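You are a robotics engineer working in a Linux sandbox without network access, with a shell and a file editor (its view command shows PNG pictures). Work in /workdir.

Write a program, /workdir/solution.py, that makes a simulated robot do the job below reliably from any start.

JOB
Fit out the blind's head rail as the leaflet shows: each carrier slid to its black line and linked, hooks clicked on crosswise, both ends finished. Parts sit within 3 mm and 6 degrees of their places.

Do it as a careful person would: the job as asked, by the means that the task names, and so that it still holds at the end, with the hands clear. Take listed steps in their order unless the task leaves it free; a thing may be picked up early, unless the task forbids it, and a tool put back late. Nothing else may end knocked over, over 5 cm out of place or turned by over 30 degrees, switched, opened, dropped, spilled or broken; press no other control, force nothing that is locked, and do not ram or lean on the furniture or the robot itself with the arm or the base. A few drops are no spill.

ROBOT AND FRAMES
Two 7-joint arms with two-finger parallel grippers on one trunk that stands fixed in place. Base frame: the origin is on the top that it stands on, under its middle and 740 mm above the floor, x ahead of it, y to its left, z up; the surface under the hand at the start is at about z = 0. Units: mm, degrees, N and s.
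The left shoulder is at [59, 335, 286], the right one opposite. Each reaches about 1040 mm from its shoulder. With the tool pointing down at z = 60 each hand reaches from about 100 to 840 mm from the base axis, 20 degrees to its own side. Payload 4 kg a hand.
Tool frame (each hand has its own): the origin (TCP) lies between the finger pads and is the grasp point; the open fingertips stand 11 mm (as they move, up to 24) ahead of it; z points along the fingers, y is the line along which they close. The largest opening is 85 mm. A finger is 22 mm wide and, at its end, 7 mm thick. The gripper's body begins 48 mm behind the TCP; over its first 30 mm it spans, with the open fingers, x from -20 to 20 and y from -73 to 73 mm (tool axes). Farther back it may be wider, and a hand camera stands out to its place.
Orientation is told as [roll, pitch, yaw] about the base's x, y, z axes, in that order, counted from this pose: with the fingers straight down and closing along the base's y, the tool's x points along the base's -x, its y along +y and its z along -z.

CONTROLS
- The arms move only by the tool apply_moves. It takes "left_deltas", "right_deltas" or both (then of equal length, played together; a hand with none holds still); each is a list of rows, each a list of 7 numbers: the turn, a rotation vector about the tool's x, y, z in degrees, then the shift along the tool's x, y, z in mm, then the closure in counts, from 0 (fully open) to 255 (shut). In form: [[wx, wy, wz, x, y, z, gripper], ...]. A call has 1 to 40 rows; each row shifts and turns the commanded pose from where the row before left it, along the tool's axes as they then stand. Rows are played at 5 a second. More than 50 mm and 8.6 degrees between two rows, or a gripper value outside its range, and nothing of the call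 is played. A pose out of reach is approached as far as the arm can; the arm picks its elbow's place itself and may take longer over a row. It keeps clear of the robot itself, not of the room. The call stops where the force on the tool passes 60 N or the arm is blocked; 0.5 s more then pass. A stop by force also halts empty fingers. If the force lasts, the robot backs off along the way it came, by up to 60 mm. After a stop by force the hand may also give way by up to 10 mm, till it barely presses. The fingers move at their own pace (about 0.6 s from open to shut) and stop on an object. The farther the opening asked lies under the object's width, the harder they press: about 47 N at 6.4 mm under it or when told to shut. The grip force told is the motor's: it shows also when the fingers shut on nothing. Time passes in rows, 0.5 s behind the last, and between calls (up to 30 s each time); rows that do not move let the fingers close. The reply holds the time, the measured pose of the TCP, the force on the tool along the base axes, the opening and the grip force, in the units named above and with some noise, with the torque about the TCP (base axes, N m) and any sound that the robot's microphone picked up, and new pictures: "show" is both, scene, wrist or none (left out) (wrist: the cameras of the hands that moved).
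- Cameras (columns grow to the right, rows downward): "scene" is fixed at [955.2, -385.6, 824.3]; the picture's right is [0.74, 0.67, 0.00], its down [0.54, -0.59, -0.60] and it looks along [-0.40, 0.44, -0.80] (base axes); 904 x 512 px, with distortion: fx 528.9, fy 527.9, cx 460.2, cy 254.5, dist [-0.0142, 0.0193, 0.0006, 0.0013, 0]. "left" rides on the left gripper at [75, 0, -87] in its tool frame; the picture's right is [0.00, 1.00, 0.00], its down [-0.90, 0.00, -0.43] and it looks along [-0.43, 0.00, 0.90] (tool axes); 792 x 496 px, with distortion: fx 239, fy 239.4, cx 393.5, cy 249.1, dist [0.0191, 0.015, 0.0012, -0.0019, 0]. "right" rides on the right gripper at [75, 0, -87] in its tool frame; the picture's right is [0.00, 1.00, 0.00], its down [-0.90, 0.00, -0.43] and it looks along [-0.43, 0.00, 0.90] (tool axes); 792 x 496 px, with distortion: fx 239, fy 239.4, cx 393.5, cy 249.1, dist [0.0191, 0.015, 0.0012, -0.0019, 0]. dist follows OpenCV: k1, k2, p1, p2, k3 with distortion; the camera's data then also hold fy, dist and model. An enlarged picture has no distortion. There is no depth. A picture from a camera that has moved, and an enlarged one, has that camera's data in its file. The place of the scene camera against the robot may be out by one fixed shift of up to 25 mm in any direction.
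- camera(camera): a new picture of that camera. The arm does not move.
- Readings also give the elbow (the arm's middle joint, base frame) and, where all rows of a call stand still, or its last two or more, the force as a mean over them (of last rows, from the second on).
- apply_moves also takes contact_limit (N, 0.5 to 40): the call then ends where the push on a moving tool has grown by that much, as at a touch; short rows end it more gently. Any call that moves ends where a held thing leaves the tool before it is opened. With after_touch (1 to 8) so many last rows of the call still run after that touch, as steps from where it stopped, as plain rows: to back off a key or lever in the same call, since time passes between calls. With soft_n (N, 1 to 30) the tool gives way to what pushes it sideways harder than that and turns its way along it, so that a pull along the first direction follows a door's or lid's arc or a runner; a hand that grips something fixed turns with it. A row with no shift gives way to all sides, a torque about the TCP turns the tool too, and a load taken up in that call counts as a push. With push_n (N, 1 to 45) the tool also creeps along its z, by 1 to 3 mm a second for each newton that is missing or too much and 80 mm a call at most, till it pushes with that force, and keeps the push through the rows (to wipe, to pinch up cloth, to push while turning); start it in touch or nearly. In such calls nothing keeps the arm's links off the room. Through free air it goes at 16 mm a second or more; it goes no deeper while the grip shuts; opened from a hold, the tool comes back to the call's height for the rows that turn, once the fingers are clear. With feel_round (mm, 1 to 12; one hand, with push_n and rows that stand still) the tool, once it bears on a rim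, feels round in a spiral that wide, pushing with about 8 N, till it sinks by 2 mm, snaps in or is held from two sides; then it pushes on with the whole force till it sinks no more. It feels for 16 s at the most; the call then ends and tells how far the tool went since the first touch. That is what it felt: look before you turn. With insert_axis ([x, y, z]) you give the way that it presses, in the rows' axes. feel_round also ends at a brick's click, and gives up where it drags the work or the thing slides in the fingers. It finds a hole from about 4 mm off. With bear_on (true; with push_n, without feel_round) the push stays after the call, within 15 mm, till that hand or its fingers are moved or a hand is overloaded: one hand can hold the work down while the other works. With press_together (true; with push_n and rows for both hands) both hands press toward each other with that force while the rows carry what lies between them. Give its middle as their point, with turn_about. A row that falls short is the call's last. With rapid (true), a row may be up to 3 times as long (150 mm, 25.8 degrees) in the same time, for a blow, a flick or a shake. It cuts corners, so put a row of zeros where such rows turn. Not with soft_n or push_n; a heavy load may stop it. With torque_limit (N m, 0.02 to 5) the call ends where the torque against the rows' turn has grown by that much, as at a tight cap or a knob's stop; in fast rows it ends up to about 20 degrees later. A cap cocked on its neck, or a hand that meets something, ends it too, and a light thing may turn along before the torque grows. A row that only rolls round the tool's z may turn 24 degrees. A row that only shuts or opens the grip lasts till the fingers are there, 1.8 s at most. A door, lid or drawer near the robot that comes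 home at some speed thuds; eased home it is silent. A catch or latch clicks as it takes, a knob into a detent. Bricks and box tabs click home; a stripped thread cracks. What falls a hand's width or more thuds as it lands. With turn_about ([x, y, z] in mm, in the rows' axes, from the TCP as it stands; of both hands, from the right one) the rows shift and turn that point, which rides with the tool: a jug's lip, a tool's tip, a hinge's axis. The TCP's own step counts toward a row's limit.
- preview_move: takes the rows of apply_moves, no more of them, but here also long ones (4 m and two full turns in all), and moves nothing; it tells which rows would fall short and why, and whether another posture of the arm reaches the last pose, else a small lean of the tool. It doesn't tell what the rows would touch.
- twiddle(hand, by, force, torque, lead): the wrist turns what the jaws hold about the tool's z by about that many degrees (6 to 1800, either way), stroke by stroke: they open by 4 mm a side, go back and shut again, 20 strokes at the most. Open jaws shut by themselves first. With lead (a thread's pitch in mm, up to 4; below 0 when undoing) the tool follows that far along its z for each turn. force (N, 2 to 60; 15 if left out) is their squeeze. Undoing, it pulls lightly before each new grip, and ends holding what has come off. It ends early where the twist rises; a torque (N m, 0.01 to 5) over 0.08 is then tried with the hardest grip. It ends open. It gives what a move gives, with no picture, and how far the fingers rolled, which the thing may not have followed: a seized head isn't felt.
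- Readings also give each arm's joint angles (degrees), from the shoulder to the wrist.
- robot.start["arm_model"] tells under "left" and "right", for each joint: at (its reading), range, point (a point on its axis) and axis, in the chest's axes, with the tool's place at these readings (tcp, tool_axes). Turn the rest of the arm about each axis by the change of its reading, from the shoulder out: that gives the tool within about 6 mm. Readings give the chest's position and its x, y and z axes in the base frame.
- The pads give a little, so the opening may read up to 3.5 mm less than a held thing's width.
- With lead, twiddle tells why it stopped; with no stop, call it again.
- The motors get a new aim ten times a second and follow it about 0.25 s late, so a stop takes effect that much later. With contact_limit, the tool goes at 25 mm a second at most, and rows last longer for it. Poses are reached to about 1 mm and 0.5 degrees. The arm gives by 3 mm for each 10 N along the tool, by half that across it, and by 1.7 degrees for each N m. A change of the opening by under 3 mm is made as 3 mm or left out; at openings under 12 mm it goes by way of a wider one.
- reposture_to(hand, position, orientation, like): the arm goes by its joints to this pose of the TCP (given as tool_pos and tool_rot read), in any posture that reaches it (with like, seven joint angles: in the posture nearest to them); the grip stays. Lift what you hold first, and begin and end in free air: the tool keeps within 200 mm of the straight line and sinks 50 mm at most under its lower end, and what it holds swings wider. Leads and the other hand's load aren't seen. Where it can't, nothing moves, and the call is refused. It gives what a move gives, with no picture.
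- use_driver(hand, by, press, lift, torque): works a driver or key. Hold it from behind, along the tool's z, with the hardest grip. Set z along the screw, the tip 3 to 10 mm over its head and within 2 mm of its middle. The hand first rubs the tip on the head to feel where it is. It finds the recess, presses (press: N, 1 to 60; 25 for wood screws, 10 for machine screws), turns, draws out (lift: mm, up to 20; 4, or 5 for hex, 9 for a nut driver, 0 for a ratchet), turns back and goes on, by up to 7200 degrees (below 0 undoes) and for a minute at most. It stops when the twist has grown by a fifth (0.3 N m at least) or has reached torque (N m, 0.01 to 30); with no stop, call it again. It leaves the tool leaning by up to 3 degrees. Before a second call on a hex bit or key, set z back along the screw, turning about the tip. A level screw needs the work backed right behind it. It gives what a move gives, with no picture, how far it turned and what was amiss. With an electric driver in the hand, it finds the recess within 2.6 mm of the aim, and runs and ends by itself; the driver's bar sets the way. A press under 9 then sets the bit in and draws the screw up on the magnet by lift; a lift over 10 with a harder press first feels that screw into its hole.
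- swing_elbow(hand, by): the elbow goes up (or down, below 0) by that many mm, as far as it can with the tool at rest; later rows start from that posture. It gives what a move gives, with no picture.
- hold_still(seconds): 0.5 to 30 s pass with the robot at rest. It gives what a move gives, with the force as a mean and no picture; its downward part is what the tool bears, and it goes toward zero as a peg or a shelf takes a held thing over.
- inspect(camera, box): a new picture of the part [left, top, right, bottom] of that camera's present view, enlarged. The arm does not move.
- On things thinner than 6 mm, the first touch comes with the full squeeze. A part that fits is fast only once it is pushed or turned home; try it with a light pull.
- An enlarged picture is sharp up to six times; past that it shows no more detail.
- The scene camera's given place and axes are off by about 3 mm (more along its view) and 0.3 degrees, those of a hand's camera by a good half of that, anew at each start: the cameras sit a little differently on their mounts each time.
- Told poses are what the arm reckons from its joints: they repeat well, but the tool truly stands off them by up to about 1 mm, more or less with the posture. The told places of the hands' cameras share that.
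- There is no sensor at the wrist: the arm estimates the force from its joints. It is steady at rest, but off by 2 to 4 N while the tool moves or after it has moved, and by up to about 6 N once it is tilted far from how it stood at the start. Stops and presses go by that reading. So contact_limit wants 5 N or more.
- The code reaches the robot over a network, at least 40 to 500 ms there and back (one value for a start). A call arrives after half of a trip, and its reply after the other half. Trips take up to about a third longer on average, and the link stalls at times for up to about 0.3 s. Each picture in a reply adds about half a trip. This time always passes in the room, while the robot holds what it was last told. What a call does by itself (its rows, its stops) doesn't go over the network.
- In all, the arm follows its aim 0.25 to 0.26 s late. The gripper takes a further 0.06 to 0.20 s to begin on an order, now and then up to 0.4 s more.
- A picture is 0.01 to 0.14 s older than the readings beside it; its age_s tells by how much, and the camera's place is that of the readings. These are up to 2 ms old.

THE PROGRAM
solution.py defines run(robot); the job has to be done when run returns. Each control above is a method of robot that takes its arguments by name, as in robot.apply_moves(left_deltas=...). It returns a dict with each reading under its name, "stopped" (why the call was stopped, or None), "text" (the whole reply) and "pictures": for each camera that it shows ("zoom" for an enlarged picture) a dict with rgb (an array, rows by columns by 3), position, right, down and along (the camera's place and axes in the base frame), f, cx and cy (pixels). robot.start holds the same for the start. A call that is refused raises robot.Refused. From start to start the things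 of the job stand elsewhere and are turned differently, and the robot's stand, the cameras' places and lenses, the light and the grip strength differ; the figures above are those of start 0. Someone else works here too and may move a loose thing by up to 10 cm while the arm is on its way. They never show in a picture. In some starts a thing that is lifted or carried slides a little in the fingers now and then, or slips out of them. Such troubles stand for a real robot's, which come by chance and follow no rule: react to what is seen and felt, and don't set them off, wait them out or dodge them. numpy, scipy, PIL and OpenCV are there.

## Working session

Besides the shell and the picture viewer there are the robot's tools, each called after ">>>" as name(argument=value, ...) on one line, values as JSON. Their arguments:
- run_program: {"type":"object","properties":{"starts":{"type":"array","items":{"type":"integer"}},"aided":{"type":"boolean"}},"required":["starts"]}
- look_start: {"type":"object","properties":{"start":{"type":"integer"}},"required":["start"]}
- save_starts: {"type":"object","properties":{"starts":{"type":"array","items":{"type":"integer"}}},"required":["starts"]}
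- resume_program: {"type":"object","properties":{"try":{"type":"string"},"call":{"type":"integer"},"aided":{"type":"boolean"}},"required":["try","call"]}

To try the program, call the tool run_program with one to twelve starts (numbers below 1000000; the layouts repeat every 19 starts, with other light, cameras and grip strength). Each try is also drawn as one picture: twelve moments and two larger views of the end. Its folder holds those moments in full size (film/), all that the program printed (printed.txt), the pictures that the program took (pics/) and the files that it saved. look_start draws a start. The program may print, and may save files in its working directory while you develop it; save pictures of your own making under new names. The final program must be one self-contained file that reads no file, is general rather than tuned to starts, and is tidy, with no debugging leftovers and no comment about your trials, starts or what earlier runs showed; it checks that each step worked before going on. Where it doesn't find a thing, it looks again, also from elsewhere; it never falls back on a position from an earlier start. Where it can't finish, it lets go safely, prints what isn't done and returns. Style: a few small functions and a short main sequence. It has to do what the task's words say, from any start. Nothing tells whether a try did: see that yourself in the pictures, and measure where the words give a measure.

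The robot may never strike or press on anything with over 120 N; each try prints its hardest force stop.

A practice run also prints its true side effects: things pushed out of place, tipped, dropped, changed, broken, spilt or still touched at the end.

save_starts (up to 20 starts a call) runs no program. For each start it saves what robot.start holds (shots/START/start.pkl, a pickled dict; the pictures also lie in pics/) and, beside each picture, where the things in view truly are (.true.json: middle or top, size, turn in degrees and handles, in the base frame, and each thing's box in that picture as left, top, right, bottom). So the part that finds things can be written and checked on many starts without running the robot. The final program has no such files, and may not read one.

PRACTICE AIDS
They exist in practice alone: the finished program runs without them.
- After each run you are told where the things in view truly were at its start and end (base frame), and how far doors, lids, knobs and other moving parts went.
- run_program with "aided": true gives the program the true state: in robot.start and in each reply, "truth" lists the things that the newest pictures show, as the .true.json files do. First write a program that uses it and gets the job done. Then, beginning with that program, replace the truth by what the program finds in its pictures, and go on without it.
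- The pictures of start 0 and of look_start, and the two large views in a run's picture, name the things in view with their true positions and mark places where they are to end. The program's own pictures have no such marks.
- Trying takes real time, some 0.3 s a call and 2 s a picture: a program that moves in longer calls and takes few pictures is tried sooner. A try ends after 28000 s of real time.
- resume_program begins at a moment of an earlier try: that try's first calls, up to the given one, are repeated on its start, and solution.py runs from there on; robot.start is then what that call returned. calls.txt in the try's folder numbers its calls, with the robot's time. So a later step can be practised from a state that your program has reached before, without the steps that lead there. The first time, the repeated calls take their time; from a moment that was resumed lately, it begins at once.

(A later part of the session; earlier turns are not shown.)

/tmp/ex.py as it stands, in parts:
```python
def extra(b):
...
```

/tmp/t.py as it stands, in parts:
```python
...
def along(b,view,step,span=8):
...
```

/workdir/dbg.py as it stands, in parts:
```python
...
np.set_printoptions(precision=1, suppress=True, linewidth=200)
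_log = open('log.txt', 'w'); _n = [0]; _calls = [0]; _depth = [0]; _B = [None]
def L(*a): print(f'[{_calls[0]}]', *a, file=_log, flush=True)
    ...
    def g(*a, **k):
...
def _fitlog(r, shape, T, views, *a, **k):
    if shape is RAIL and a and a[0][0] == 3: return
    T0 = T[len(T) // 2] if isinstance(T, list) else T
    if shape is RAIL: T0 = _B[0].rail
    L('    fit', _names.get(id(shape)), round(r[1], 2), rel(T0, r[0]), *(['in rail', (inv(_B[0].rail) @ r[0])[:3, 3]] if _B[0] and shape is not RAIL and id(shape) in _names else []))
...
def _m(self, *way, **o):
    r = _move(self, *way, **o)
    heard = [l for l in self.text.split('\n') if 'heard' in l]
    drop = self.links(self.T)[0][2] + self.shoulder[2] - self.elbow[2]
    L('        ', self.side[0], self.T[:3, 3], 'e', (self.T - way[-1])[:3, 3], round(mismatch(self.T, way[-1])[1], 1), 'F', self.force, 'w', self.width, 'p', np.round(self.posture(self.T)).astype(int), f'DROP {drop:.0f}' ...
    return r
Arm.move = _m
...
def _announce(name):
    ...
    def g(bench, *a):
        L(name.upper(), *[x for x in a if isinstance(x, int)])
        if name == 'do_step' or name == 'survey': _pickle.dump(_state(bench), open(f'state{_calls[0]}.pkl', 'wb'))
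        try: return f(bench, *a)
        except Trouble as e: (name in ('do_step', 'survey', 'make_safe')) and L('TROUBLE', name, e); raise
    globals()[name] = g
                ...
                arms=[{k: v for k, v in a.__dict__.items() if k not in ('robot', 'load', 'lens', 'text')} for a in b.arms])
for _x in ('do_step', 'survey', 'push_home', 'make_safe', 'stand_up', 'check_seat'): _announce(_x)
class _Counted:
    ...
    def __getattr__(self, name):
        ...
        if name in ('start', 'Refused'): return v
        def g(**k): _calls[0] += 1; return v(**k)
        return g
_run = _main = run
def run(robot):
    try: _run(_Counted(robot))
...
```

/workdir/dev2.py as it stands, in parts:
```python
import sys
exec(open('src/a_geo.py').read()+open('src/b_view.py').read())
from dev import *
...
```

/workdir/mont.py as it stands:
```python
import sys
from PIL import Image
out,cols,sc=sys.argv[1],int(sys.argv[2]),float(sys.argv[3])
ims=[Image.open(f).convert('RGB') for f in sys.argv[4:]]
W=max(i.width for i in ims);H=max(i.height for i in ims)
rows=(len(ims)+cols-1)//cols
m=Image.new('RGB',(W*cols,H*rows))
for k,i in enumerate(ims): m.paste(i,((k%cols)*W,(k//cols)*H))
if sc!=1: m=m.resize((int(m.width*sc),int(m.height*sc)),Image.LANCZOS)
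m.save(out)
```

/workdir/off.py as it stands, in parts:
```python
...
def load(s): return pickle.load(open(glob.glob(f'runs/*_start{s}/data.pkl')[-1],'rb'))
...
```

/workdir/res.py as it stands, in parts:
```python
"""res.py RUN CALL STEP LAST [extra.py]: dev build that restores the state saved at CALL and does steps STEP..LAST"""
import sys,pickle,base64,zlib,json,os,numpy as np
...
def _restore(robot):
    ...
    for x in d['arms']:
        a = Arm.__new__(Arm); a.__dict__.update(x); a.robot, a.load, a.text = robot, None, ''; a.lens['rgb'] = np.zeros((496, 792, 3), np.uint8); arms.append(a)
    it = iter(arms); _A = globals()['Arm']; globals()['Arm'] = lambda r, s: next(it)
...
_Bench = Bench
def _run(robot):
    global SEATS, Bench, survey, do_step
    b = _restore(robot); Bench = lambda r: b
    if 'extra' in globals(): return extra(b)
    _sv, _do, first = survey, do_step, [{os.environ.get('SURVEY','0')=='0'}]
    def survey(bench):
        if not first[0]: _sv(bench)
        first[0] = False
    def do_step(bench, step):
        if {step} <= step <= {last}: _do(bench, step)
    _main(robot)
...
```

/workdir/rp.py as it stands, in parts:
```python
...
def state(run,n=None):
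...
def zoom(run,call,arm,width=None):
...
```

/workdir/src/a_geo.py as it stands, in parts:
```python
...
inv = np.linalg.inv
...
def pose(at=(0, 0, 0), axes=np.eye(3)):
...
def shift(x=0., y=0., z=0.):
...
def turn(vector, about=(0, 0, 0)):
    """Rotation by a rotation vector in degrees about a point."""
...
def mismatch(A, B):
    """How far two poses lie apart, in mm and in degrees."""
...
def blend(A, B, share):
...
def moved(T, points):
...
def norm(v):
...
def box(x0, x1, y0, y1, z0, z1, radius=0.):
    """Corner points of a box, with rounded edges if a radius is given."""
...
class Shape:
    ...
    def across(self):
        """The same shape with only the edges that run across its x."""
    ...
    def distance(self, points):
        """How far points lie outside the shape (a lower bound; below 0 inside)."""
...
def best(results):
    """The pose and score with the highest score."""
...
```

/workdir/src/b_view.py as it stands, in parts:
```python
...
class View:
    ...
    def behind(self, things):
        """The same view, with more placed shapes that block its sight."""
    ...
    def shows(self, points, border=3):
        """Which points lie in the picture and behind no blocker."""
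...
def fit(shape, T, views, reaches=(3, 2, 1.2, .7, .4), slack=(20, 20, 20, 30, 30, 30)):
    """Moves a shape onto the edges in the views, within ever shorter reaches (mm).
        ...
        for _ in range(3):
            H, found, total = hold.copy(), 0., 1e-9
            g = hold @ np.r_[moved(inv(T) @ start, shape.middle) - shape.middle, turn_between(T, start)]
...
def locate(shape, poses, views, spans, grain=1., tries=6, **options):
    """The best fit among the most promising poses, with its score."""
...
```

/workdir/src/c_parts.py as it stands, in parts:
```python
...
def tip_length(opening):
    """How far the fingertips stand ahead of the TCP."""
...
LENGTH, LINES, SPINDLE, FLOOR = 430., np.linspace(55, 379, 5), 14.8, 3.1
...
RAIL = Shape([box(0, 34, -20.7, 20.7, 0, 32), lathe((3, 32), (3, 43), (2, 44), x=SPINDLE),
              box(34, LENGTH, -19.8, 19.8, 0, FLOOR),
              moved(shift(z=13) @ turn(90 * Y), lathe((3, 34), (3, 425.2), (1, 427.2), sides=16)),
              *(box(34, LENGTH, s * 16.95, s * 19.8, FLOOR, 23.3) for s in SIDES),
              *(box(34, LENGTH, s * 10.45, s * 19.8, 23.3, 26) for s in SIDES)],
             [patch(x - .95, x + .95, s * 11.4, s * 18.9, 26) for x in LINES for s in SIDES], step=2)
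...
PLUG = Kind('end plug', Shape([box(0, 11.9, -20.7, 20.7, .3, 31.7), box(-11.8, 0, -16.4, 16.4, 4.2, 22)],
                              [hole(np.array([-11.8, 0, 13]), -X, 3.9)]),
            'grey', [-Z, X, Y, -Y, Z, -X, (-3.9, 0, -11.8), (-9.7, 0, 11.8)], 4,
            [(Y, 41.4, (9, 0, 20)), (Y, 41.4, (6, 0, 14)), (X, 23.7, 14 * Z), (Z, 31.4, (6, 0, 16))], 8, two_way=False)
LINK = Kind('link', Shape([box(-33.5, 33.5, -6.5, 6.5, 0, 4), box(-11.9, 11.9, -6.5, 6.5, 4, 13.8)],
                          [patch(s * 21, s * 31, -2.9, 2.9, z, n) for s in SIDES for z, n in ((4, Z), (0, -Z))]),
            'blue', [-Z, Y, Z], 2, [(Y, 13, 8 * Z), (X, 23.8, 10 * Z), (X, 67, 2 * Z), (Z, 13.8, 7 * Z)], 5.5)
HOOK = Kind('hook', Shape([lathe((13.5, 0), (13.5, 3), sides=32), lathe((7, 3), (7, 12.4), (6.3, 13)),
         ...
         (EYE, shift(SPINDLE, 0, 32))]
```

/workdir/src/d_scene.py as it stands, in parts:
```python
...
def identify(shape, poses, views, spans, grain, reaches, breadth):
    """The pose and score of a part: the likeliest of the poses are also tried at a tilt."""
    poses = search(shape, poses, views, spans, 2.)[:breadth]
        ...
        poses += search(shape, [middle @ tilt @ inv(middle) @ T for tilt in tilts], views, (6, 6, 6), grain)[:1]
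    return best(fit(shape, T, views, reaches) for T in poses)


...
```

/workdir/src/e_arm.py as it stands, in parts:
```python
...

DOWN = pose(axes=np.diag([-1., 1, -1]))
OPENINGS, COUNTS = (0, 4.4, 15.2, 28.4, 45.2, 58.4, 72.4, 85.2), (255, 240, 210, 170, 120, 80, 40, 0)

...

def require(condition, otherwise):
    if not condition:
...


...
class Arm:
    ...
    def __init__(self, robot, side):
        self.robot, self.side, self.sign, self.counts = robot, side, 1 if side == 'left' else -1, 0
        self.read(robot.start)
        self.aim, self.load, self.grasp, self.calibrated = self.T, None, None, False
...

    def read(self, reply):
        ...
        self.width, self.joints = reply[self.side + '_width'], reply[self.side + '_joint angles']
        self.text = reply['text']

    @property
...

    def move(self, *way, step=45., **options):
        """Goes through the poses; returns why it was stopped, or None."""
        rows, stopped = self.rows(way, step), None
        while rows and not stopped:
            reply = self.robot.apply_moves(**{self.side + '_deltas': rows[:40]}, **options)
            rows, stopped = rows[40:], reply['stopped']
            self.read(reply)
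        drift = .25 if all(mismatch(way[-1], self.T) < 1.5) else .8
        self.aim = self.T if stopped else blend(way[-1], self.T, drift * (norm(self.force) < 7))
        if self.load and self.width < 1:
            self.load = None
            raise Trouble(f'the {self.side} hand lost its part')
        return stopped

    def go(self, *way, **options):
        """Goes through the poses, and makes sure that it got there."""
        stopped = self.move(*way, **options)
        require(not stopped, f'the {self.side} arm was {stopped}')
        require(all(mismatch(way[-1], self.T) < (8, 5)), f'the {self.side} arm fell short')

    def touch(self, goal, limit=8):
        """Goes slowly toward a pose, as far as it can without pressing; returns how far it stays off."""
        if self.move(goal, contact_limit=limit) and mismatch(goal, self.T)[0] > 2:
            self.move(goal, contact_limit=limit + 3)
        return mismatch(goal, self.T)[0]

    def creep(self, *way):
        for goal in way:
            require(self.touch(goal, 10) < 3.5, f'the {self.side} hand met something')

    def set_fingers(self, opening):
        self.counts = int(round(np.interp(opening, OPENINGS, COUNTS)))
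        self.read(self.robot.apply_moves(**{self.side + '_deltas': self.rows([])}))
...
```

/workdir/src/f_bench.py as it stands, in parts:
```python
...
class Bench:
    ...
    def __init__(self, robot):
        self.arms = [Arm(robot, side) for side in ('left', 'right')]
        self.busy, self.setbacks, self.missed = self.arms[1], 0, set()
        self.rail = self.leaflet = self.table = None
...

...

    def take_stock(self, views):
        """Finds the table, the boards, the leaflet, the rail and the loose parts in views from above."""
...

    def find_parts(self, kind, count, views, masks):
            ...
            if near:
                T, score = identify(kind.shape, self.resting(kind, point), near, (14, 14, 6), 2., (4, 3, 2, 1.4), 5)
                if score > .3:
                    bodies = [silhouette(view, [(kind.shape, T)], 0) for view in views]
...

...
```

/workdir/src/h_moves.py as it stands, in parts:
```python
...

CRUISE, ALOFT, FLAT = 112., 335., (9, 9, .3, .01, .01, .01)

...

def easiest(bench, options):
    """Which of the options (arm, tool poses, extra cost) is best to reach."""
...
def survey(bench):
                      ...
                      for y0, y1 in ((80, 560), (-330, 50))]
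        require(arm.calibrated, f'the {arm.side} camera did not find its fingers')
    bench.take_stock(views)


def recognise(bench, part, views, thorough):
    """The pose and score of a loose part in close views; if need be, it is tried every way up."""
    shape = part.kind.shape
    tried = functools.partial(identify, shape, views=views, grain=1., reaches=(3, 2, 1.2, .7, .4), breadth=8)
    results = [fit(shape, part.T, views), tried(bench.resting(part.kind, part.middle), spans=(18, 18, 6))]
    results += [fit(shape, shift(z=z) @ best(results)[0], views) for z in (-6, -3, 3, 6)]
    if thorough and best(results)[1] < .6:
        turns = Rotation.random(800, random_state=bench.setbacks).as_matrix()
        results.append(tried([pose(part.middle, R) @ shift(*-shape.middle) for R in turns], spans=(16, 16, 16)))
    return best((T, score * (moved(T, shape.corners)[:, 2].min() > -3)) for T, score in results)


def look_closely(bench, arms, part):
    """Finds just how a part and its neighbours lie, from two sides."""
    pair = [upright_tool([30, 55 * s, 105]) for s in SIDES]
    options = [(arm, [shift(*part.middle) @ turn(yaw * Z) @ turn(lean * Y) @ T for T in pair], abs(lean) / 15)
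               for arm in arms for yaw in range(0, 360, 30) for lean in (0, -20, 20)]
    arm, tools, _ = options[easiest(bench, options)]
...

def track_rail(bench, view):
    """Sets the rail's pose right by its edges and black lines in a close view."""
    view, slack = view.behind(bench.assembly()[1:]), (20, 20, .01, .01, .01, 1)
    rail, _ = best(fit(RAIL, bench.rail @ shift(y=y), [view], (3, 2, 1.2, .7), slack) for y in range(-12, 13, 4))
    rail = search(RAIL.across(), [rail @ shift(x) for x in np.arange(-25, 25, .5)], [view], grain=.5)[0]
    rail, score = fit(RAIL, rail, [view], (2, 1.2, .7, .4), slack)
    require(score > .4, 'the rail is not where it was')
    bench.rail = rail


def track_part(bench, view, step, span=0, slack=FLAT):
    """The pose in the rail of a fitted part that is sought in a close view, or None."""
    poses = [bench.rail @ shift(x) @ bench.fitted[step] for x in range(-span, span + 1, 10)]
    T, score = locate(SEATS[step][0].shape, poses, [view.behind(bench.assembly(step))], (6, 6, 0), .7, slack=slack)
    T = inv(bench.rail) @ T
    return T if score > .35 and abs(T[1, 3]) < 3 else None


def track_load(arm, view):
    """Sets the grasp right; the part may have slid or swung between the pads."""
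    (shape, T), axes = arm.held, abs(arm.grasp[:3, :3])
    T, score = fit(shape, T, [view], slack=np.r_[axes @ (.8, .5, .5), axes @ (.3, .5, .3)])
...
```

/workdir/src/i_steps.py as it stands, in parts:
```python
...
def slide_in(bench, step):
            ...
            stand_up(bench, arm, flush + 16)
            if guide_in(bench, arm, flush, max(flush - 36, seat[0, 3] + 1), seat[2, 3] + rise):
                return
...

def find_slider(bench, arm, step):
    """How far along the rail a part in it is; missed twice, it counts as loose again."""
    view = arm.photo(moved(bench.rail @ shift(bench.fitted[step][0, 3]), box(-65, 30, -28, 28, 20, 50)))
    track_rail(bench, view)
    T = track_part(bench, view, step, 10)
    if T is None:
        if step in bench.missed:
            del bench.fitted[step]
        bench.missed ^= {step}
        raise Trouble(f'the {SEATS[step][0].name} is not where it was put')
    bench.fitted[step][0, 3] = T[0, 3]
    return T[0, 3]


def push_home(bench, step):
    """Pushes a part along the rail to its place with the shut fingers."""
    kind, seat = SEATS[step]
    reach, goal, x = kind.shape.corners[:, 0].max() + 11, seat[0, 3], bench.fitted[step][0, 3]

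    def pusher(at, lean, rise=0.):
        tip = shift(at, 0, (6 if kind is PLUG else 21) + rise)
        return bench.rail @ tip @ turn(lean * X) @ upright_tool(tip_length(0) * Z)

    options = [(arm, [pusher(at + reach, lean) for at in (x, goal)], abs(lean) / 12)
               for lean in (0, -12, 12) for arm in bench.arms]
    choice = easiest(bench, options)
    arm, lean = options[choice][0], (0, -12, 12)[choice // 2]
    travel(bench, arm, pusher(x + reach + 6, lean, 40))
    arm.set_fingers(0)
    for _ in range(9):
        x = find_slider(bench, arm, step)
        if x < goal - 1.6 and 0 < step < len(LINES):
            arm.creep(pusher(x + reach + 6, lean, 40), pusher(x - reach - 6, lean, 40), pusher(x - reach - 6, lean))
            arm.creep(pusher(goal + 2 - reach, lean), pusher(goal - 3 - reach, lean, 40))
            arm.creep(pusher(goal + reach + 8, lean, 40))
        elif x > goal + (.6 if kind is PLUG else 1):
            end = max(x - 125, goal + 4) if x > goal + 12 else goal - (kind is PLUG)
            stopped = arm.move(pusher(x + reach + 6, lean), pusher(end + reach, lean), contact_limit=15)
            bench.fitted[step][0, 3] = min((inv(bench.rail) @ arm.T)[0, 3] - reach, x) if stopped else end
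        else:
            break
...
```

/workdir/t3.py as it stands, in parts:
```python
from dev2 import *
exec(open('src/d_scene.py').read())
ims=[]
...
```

```bash
cd /workdir; python3 - <<'EOF'
def sub(f, a, b):
    s=open(f).read(); assert s.count(a)==1, (f,a); open(f,'w').write(s.replace(a,b))
def between(f,a,b,new):
    s=open(f).read(); i=s.index(a); j=s.index(b,i) if b else len(s); open(f,'w').write(s[:i]+new+s[j:])
sub('src/b_view.py','H, found, total = hold.copy(), 0., 1e-9','H, found, total = hold.copy(), 0., 10.')
sub('src/d_scene.py','"""The pose and score of a part: the likeliest of the poses are also tried at a tilt."""','"""Fits of a part, each a pose and a score: the likeliest of the poses are also tried at a tilt."""')
sub('src/d_scene.py','return best(fit(shape, T, views, reaches) for T in poses)','return [fit(shape, T, views, reaches) for T in poses]')
sub('src/f_bench.py','''                T, score = identify(kind.shape, self.resting(kind, point), near, (14, 14, 6), 2., (4, 3, 2, 1.4), 5)
''','''                poses = self.resting(kind, point)
                T, score = best(identify(kind.shape, poses, near, (14, 14, 6), 2., (4, 3, 2, 1.4), 5))
''')
sub('src/f_bench.py','''    def take_stock(self, views):''','''    def sunk(self, shape, T):
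        """Whether a placed shape reaches into the table or a board, as no real part can."""
        corners = moved(T, shape.corners)
        depths = [-board.distance(moved(inv(U), corners)).min() for board, U in self.boards]
        return corners[:, 2].min() < -3 or max(depths, default=0) > 6

    def take_stock(self, views):''')
sub('src/f_bench.py','self.busy, self.setbacks, self.missed = self.arms[1], 0, set()','self.busy, self.unsure, self.setbacks, self.missed = self.arms[1], True, 0, set()')
f='src/e_arm.py'
sub(f,'''def require(condition, otherwise):''','''class OutOfReach(Trouble):
    """An arm fell short of a pose."""


def require(condition, otherwise):''')
sub(f,"DOWN = pose(axes=np.diag([-1., 1, -1]))\n","DOWN, CRUISE, ALOFT = pose(axes=np.diag([-1., 1, -1])), 112., 335.\n")
sub(f,'''        self.robot, self.side, self.sign, self.counts = robot, side, 1 if side == 'left' else -1, 0
''','''        self.robot, self.side, self.sign = robot, side, 1 if side == 'left' else -1
        self.counts, self.snapped = 0, False
''')
sub(f,'''        self.text = reply['text']
''','''        self.snapped |= 'snap' in reply['text']
''')
between(f,'    def move(self','    def touch(','''    def move(self, *way, step=45., **options):
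        """Goes through the poses; returns why it was stopped, or None."""
        rows, stopped, short = self.rows(way, step), None, False
        while rows and not stopped and not short:
            reply = self.robot.apply_moves(**{self.side + '_deltas': rows[:40]}, **options)
            rows, stopped, short = rows[40:], reply['stopped'], 'out of reach' in reply['text']
            self.read(reply)
        free = all(mismatch(way[-1], self.T) < 1.5) and norm(self.force) < 7
        self.aim = self.T if stopped or short else blend(way[-1], self.T, .25 * free)
        if self.load and self.width < 1:
            self.load = None
            raise Trouble(f'the {self.side} hand lost its part')
        return stopped

    def go(self, *way, **options):
        """Goes through poses in free air, and makes sure that it got there."""
        stopped = self.move(*way, **options)
        off = mismatch(way[-1], self.T)
        self.aim = blend(self.aim, self.T, .8 * any(off >= 1.5))
        require(not stopped, f'the {self.side} arm was {stopped}')
        if any(off > (8, 5)):
            raise OutOfReach(f'the {self.side} arm fell short')

    def unwind(self):
        """Rises, and goes by its joints to a plain posture high over the table."""
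        self.move(self.route(self.aim, ALOFT)[0])
        at = [590, 220 * self.sign, ALOFT]
        self.read(self.robot.reposture_to(hand=self.side, position=at, orientation=[0, 0, 180],
                                          like=[10, 30, 0, 60, 0, 90, 0]))
        self.aim = self.T

''')
f='src/h_moves.py'
between(f,'CRUISE, ALOFT, FLAT','def easiest','''FLAT = 9, 9, .3, .01, .01, .01


def cruise(bench, arm, goal, height):
    """Goes to a pose by the lowest way, from a height up, that clears the leaflet."""
    ways = [arm.route(goal, z) for z in np.linspace(height, ALOFT, 5)]
    way = ways[-1] if bench.leaflet is None else max(ways, key=lambda way: min(bench.headroom(arm, way), 0))
    arm.go(*way, goal)


def travel(bench, arm, goal):
    """Takes an arm over all things to a pose, once the other has made way; the last way down is slow."""
    if arm is not bench.busy:
        park(bench)
        bench.busy = arm
    height = CRUISE + 32 * bool(arm.load)
    above = shift(z=max(height - goal[2, 3], 0)) @ goal
    if abs(arm.joints[2]) > 75:
        arm.unwind()
    try:
        cruise(bench, arm, above, height)
    except OutOfReach:
        arm.unwind()
        cruise(bench, arm, above, height)
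    if goal[2, 3] < height:
        arm.creep(goal)


def park(bench):
    arm = bench.busy
    travel(bench, arm, upright_tool([310, 630 * arm.sign, 230], 180 + 50 * arm.sign))


''')
sub(f,'''        require(arm.calibrated, f'the {arm.side} camera did not find its fingers')
''','''        arm.unwind()
        require(arm.calibrated, f'the {arm.side} camera did not find its fingers')
''')
between(f,'def recognise','def look_closely','''def recognise(bench, part, views, thorough):
    """The pose and score of a loose part in close views; if need be, it is tried every way up."""
    shape = part.kind.shape
    tried = functools.partial(identify, shape, views=views, grain=1., reaches=(3, 2, 1.2, .7, .4), breadth=8)

    def likeliest():
        return best((T, score * (not bench.sunk(shape, T))) for T, score in results)

    results = [fit(shape, part.T, views), *tried(bench.resting(part.kind, part.middle), spans=(18, 18, 6))]
    results += [fit(shape, shift(z=z) @ best(results)[0], views) for z in (-6, -3, 3, 6)]
    if thorough and likeliest()[1] < .58:
        turns = Rotation.random(800, random_state=bench.setbacks).as_matrix()
        results += tried([pose(part.middle, R) @ shift(*-shape.middle) for R in turns], spans=(16, 16, 16))
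    return likeliest()


''')
between(f,'def track_rail','def track_load','''def track_rail(bench, view):
    """Sets the rail's pose right by its edges and black lines in a close view; it may have been pushed along."""
    view, slack = view.behind(bench.assembly()[1:]), (20, 20, .01, .01, .01, 1)
    rail, _ = best(fit(RAIL, bench.rail @ shift(y=y), [view], (3, 2, 1.2, .7), slack) for y in range(-12, 13, 4))
    poses = [rail @ shift(x) for x in np.arange(-58, 18, .5)]
    rail, score = locate(RAIL.across(), poses, [view], (0, 0, 0), .5, 3, reaches=(1, .6), slack=(9, *[.01] * 5))
    require(score > .25, 'the lines on the rail do not show')
    rail, score = fit(RAIL, rail, [view], (1.2, .7, .4), slack)
    require(score > .4, 'the rail is not where it was')
    bench.rail = rail


def track_part(bench, view, step, span, slack=(9, .3, .1, .01, .01, .01)):
    """The pose in the rail of a fitted part that is sought so far along it in a close view, or None."""
    poses = [bench.rail @ shift(x) @ bench.fitted[step] for x in np.arange(-span, span, .6)]
    T, score = locate(SEATS[step][0].shape, poses, [view.behind(bench.assembly(step))], (0, 0, 0), .6, 4,
                      reaches=(1.8, 1.2, .7, .4), slack=slack)
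    return inv(bench.rail) @ T if score > .45 else None


''')
f='src/i_steps.py'
sub(f,'max(flush - 36, seat[0, 3] + 1)','max(flush - 36, seat[0, 3] + (kind is PLUG))')
between(f,'def find_slider',None,'''def find_slider(bench, arm, step):
    """How far along the rail a part in it is; the latest, if missed twice, counts as loose again."""
    view = arm.photo(moved(bench.rail @ shift(bench.fitted[step][0, 3]), box(-60, 55, -28, 28, 20, 50)))
    track_rail(bench, view)
    T = track_part(bench, view, step, 8)
    if T is None:
        T = track_part(bench, view, step, 62)
    if T is None:
        if step in bench.missed and step == max(bench.fitted):
            del bench.fitted[step]
        bench.missed ^= {step}
        raise Trouble(f'the {SEATS[step][0].name} is not where it was put')
    bench.fitted[step][0, 3] = T[0, 3]
    return T[0, 3]


def push_home(bench, step):
    """Pushes a part along the rail to its place with the shut fingers, a stretch at a time."""
    kind, seat = SEATS[step]
    reach, goal, x = kind.shape.corners[:, 0].max() + 11, seat[0, 3], bench.fitted[step][0, 3]

    def pusher(at, lean, rise=0.):
        tip = shift(at + reach, 0, (6 if kind is PLUG else 22 + abs(lean) / 4) + rise)
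        return bench.rail @ tip @ turn(lean * X) @ upright_tool(tip_length(0) * Z)

    options = list(itertools.product(bench.arms, (0, -12, 12)))
    arm, lean = options[easiest(bench, [(a, [pusher(x, b), pusher(goal, b)], abs(b) / 5) for a, b in options])]
    travel(bench, arm, pusher(x + 6, lean, 40))
    arm.set_fingers(0)
    for _ in range(12):
        x = find_slider(bench, arm, step)
        if x < goal + (.6 if kind is PLUG else 1.2):
            break
        end = max(x - 56, goal + 4) if x > goal + 12 else goal - (kind is PLUG)
        if arm.T[2, 3] > pusher(x, lean, 5)[2, 3]:
            arm.creep(pusher(x + 6, lean, 40), pusher(x + 6, lean))
        arm.move(pusher(x + 6, lean), pusher(end, lean), contact_limit=15)
        bench.fitted[step][0, 3] = min(x, end + (inv(bench.rail) @ (arm.T - pusher(end, lean)))[0, 3])
    arm.go(*(bench.rail @ shift(5, 0, z) @ inv(bench.rail) @ arm.aim for z in (0, 25)))
    require(x < goal + 2.5, f'the {kind.name} is not at its place')


def put_in(bench, step):
    if step not in bench.fitted:
        slide_in(bench, step)
    push_home(bench, step)


def true_up(bench, step):
    """Looks at a carrier or the stop once more; if it has crept away, takes it by its neck or hook and shifts it."""
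    kind, seat = SEATS[max(other for other in bench.fitted if SEATS[other][1][0, 3] == SEATS[step][1][0, 3])]
    options = list(itertools.product(bench.arms, grips(kind)[:2]))
    arm, grip = options[easiest(bench, [(a, [bench.rail @ seat @ g.T], 0) for a, g in options])]

    def holder(off, rise=0.):
        return bench.rail @ shift(off, 0, rise) @ seat @ grip.T

    travel(bench, arm, holder(0, 32))
    arm.set_fingers(grip.width + SPARE)
    for _ in range(5):
        off = find_slider(bench, arm, step) - seat[0, 3]
        if abs(off) < 1.3:
            return
        arm.creep(holder(off, 32), holder(off))
        arm.set_fingers(0)
        arm.move(holder(0), contact_limit=12)
        bench.fitted[step][0, 3] = seat[0, 3]
        arm.set_fingers(grip.width + SPARE)
        arm.go(holder(0, 32), step=12)
    require(abs(off) < 2.4, f'the {SEATS[step][0].name} does not stay at its place')


# ---------------------------------------------------------------- links, hooks and eye

def press_home(arm, tool, deepest):
    """Presses ever harder, by aiming under a tool pose, till a snap is heard; returns whether the load is home."""
    for depth in range(4, deepest + 1, 3):
        if arm.snapped or arm.move(shift(z=-depth) @ tool, step=4):
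            break
    height = (arm.T - tool)[2, 3]
    arm.move(shift(z=height - .5) @ tool, step=4)
    return arm.snapped or height < 1.7


def pins(bench, view, step):
    """Where a link, a hook or the eye has to go; a hook goes to where its carrier truly stands."""
    kind, seat = SEATS[step]
    if kind is not HOOK:
        return seat
    carrier = track_part(bench, view, abs(LINES - seat[0, 3]).argmin(), 8)
    require(carrier is not None, 'a carrier is not at its line')
    return shift(*carrier[:2, 3], seat[2, 3])


def put_on(bench, step):
    """Sets a link, a hook or the eye onto its pins and presses it home."""
    if step in bench.fitted:
        return
    kind, seat = SEATS[step]
    arm = fetch(bench, kind, seat)
    region = moved(bench.rail @ seat, box(-48, 48, -28, 28, -20, 55))
    travel(bench, arm, bench.rail @ seat @ shift(z=32) @ arm.grasp)
    for aside in (0, 0, .9, -.9):
        view = arm.photo(region)
        track_load(arm, view)
        track_rail(bench, view.behind([arm.held]))
        place = pins(bench, view.behind([arm.held]), step)
        tool, arm.snapped = bench.rail @ shift(y=aside) @ place @ arm.grasp, False
        arm.creep(shift(z=17) @ tool)
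        if arm.touch(shift(z=1) @ tool) < 3.6 and press_home(arm, tool, {HOOK: 22, EYE: 13, LINK: 4}[kind]):
            hand_over(bench, arm, step, place.copy())
            return check_seat(bench, arm.photo(region), step)
        arm.go(shift(z=32) @ tool, step=10)
    raise Trouble(f'the {kind.name} does not go onto its pin')


def check_seat(bench, view, step):
    """Makes sure that a part stayed on its pins; a hook has snapped fast."""
    kind, seat = SEATS[step]
    track_rail(bench, view)
    T = track_part(bench, view, step, 5, (9, 9, .5, 2, 2, 9))
    if kind is not HOOK and (T is None or any(mismatch(T, seat) > (3, 6))):
        del bench.fitted[step]
        raise Trouble(f'the {kind.name} did not stay on its pins')


# ---------------------------------------------------------------- the job

def make_safe(bench):
    """Puts back what the hand still holds."""
    if bench.busy.load:
        set_down(bench, bench.busy.load, bench.busy.load.part.T)


def persist(bench, action, step, tries):
    """Does one step, with a new look over the table after each setback; returns whether it worked."""
    for _ in range(tries):
        try:
            if bench.unsure:
                make_safe(bench)
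                survey(bench)
                bench.unsure = False
            action(bench, step)
            return True
        except (Trouble, bench.busy.robot.Refused) as trouble:
            print(f'Part {step + 1} ({SEATS[step][0].name}): {trouble}.')
            bench.setbacks, bench.unsure = bench.setbacks + 1, True
    return False


def run(robot):
    bench, doubts = Bench(robot), []
    for action, steps, checks in ((put_in, range(7), []), (put_on, range(7, 17), [(push_home, 6)])):
        if not all(persist(bench, action, step, 4) for step in steps):
            break
        checks += [(true_up, step) for step in range(5, -1, -1)]
        doubts = [step for check, step in checks if not persist(bench, check, step, 2)]
    for action in (make_safe, park):
        with contextlib.suppress(Trouble, robot.Refused):
            action(bench)
    undone = [f'{kind.name} (part {step + 1})' for step, (kind, _) in enumerate(SEATS)
              if step not in bench.fitted or step in doubts]
    print('Not done or not sure: ' + ', '.join(undone) if undone else 'The head rail is fitted out.')
''')
s=open('dbg.py').read()
s=s.replace("""    heard = [l for l in self.text.split('\\n') if 'heard' in l]
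    drop = self.links(self.T)[0][2] + self.shoulder[2] - self.elbow[2]
""","""    heard = [l[:90] for l in _text[0].split('\\n') if 'heard' in l or 'out of reach' in l]
""").replace("f'DROP {drop:.0f}' if drop > 40 else ''","f'J{np.round(self.joints).astype(int)}' if abs(self.joints[2]) > 60 else ''")
s=s.replace("_B = [None]","_B = [None]; _text = ['']")
s=s.replace("def g(**k): _calls[0] += 1; return v(**k)","""def g(**k):
            _calls[0] += 1; r = v(**k); _text[0] = r['text']
            if name == 'reposture_to': L('UNWIND')
            return r""")
s=s.replace("if name == 'do_step' or name == 'survey':","if name in ('put_in', 'put_on', 'true_up', 'survey'):")
s=s.replace("('do_step', 'survey', 'make_safe')","('put_in', 'put_on', 'true_up', 'survey', 'make_safe')").replace("for _x in ('do_step', 'survey',","for _x in ('put_in', 'put_on', 'true_up', 'survey',")
s=s.replace("    if shape is RAIL and a and a[0][0] == 3: return\n","    if shape is RAIL and a and a[0][0] == 3: return\n    if shape.corners is RAIL.corners and shape is not RAIL: return L('    lines', round(r[1], 2))\n")
open('dbg.py','w').write(s)
s=open('res.py').read()
i=s.index('def _run(robot):'); j=s.index("''')")
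s=s[:i]+'''def _run(robot):
    global Bench, persist
    b = _restore(robot); Bench = lambda r: b; b.unsure = {os.environ.get('SURVEY','0')=='1'}
    if 'extra' in globals(): return extra(b)
    _p, n = persist, [-1]
    def persist(bench, action, step, tries):
        n[0] += 1
        return _p(bench, action, step, tries) if {step} <= n[0] <= {last} else True
    _main(robot)
'''+s[j:]
s=s.replace("a.robot, a.load, a.text = robot, None, ''","a.robot, a.load, a.snapped = robot, None, False")
s=s.replace('does steps STEP..LAST','does actions STEP..LAST (0-6 put_in, 7-12 true_up, 13-22 put_on, 23 plug, 24-29 true_up)')
open('res.py','w').write(s)
EOF
./build.sh dbg.py; rm -f log.txt
cat > ta.py <<'EOF'
from rp import *
import time
def tr(run,call,a,w,kind=None):
    b=state(run,call); arm=b.arms[a]; v=zoom(run,call,arm,w)
    if kind: v=v.behind([(kind.shape,arm.T@inv(grips(kind)[0].T))])
    return b,arm,v
_l=locate
def locate2(shape,*a,**k):
    r=_l(shape,*a,**k); print('   score %.2f'%r[1],end=''); return r
import off; off.locate=locate2
for args,st in ((('022_start96',288,1,.01),6),(('022_start96',301,1,12.7,LINK),1),(('022_start96',361,1,22),1),(('022_start96',496,1,6.5,HOOK),0),(('022_start96',286,1,.01),6),(('022_start81',51,1,.01),None),(('022_start81',53,1,.01),None),(('022_start81',78,0,.01),0),(('022_start97',163,0,.01),None)):
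    b,arm,v=tr(*args); r0=b.rail; t=time.time()
    try:
        track_rail(b,v); print(args[:2],(inv(r0)@b.rail)[:2,3],end='')
        if st is not None:
            if st not in b.fitted: b.fitted[st]=SEATS[st][1].copy()
            for span in (8,62): T=track_part(b,v,st,span); print(None if T is None else T[:2,3],end='')
    except Trouble as e: print(e,end='')
    print(' %.1fs'%(time.time()-t))
EOF
python3 ta.py
```

```text
1443 solution.py
   score 0.73('022_start96', 288) [-6.3  0. ]   score 0.66[429.52   0.01]   score 0.66[429.52   0.01] 0.9s
   score 0.58('022_start96', 301) [ 0.69 -0.84]   score 0.76[137.65  -0.01]   score 0.63[89.46  0.14] 1.1s
   score 0.56('022_start96', 361) [0. 0.]   score 0.62[138.06  -0.24]   score 0.63[101.41   0.01] 1.4s
   score 0.65('022_start96', 496) [-0.87  0.93]   score 0.74[57.07 -0.34]   score 0.74[57.07 -0.34] 1.8s
   score 0.76('022_start96', 286) [-4.65 -0.12]   score 0.46[432.67  -0.01]   score 0.45[432.64  -0.01] 0.9s
   score 0.65('022_start81', 51) [-12.01   1.  ] 0.3s
   score 0.79('022_start81', 53) [-49.07   2.55] 0.3s
   score 0.69('022_start81', 78) [-0.27 -0.67]   score 0.41None   score 0.57[106.41  -0.11] 0.8s
   score 0.79('022_start97', 163) [-61.6   2.4] 0.4s
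```

```bash
cd /workdir; python3 - <<'EOF'
def sub(f, a, b):
    s=open(f).read(); assert s.count(a)==1, (f,a); open(f,'w').write(s.replace(a,b))
sub('src/h_moves.py','''    poses = [bench.rail @ shift(x) @ bench.fitted[step] for x in np.arange(-span, span, .6)]
    T, score = locate(SEATS[step][0].shape, poses, [view.behind(bench.assembly(step))], (0, 0, 0), .6, 4,
                      reaches=(1.8, 1.2, .7, .4), slack=slack)
    return inv(bench.rail) @ T if score > .45 else None
''','''    shape, view = SEATS[step][0].shape, view.behind(bench.assembly(step))
    poses = [bench.rail @ shift(x) @ bench.fitted[step] for x in np.arange(-span, span, .6)]
    top = shape.points[shape.points[:, 2] > shape.middle[2]]
    shown = np.array([view.shows(moved(T, top)).mean() for T in poses])
    poses = list(itertools.compress(poses, shown >= .55 * shown.max()))
    T, score = locate(shape, poses, [view], (0, 0, 0), .6, 4, reaches=(1.8, 1.2, .7, .4), slack=slack)
    return inv(bench.rail) @ T if score > .42 else None
''')
EOF
python3 ta.py; cd runs/022_start96; python3 ../../mont.py /tmp/m.jpg 2 0.8 v*_286_plug.jpg v*_288_plug.jpg; ls | grep plug
```

```text
   score 0.73('022_start96', 288) [-6.3  0. ]   score 0.66[429.52   0.01]   score 0.66[429.52   0.01] 1.0s
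   score 0.58('022_start96', 301) [ 0.69 -0.84]   score 0.76[137.65  -0.01]   score 0.76[137.65  -0.01] 1.3s
   score 0.56('022_start96', 361) [0. 0.]   score 0.62[138.06  -0.24]   score 0.62[138.06  -0.24] 1.7s
   score 0.65('022_start96', 496) [-0.87  0.93]   score 0.74[57.07 -0.34]   score 0.25None 2.4s
   score 0.76('022_start96', 286) [-4.65 -0.12]   score 0.46[432.67  -0.01]   score 0.46[432.67  -0.01] 1.0s
   score 0.65('022_start81', 51) [-12.01   1.  ] 0.2s
   score 0.79('022_start81', 53) [-49.07   2.55] 0.3s
   score 0.69('022_start81', 78) [-0.27 -0.67]   score 0.41None   score 0.31None 0.9s
   score 0.79('022_start97', 163) [-61.6   2.4] 0.4s
v106_278_plug.jpg
v108_280_plug.jpg
v110_286_plug.jpg
v112_288_plug.jpg
```

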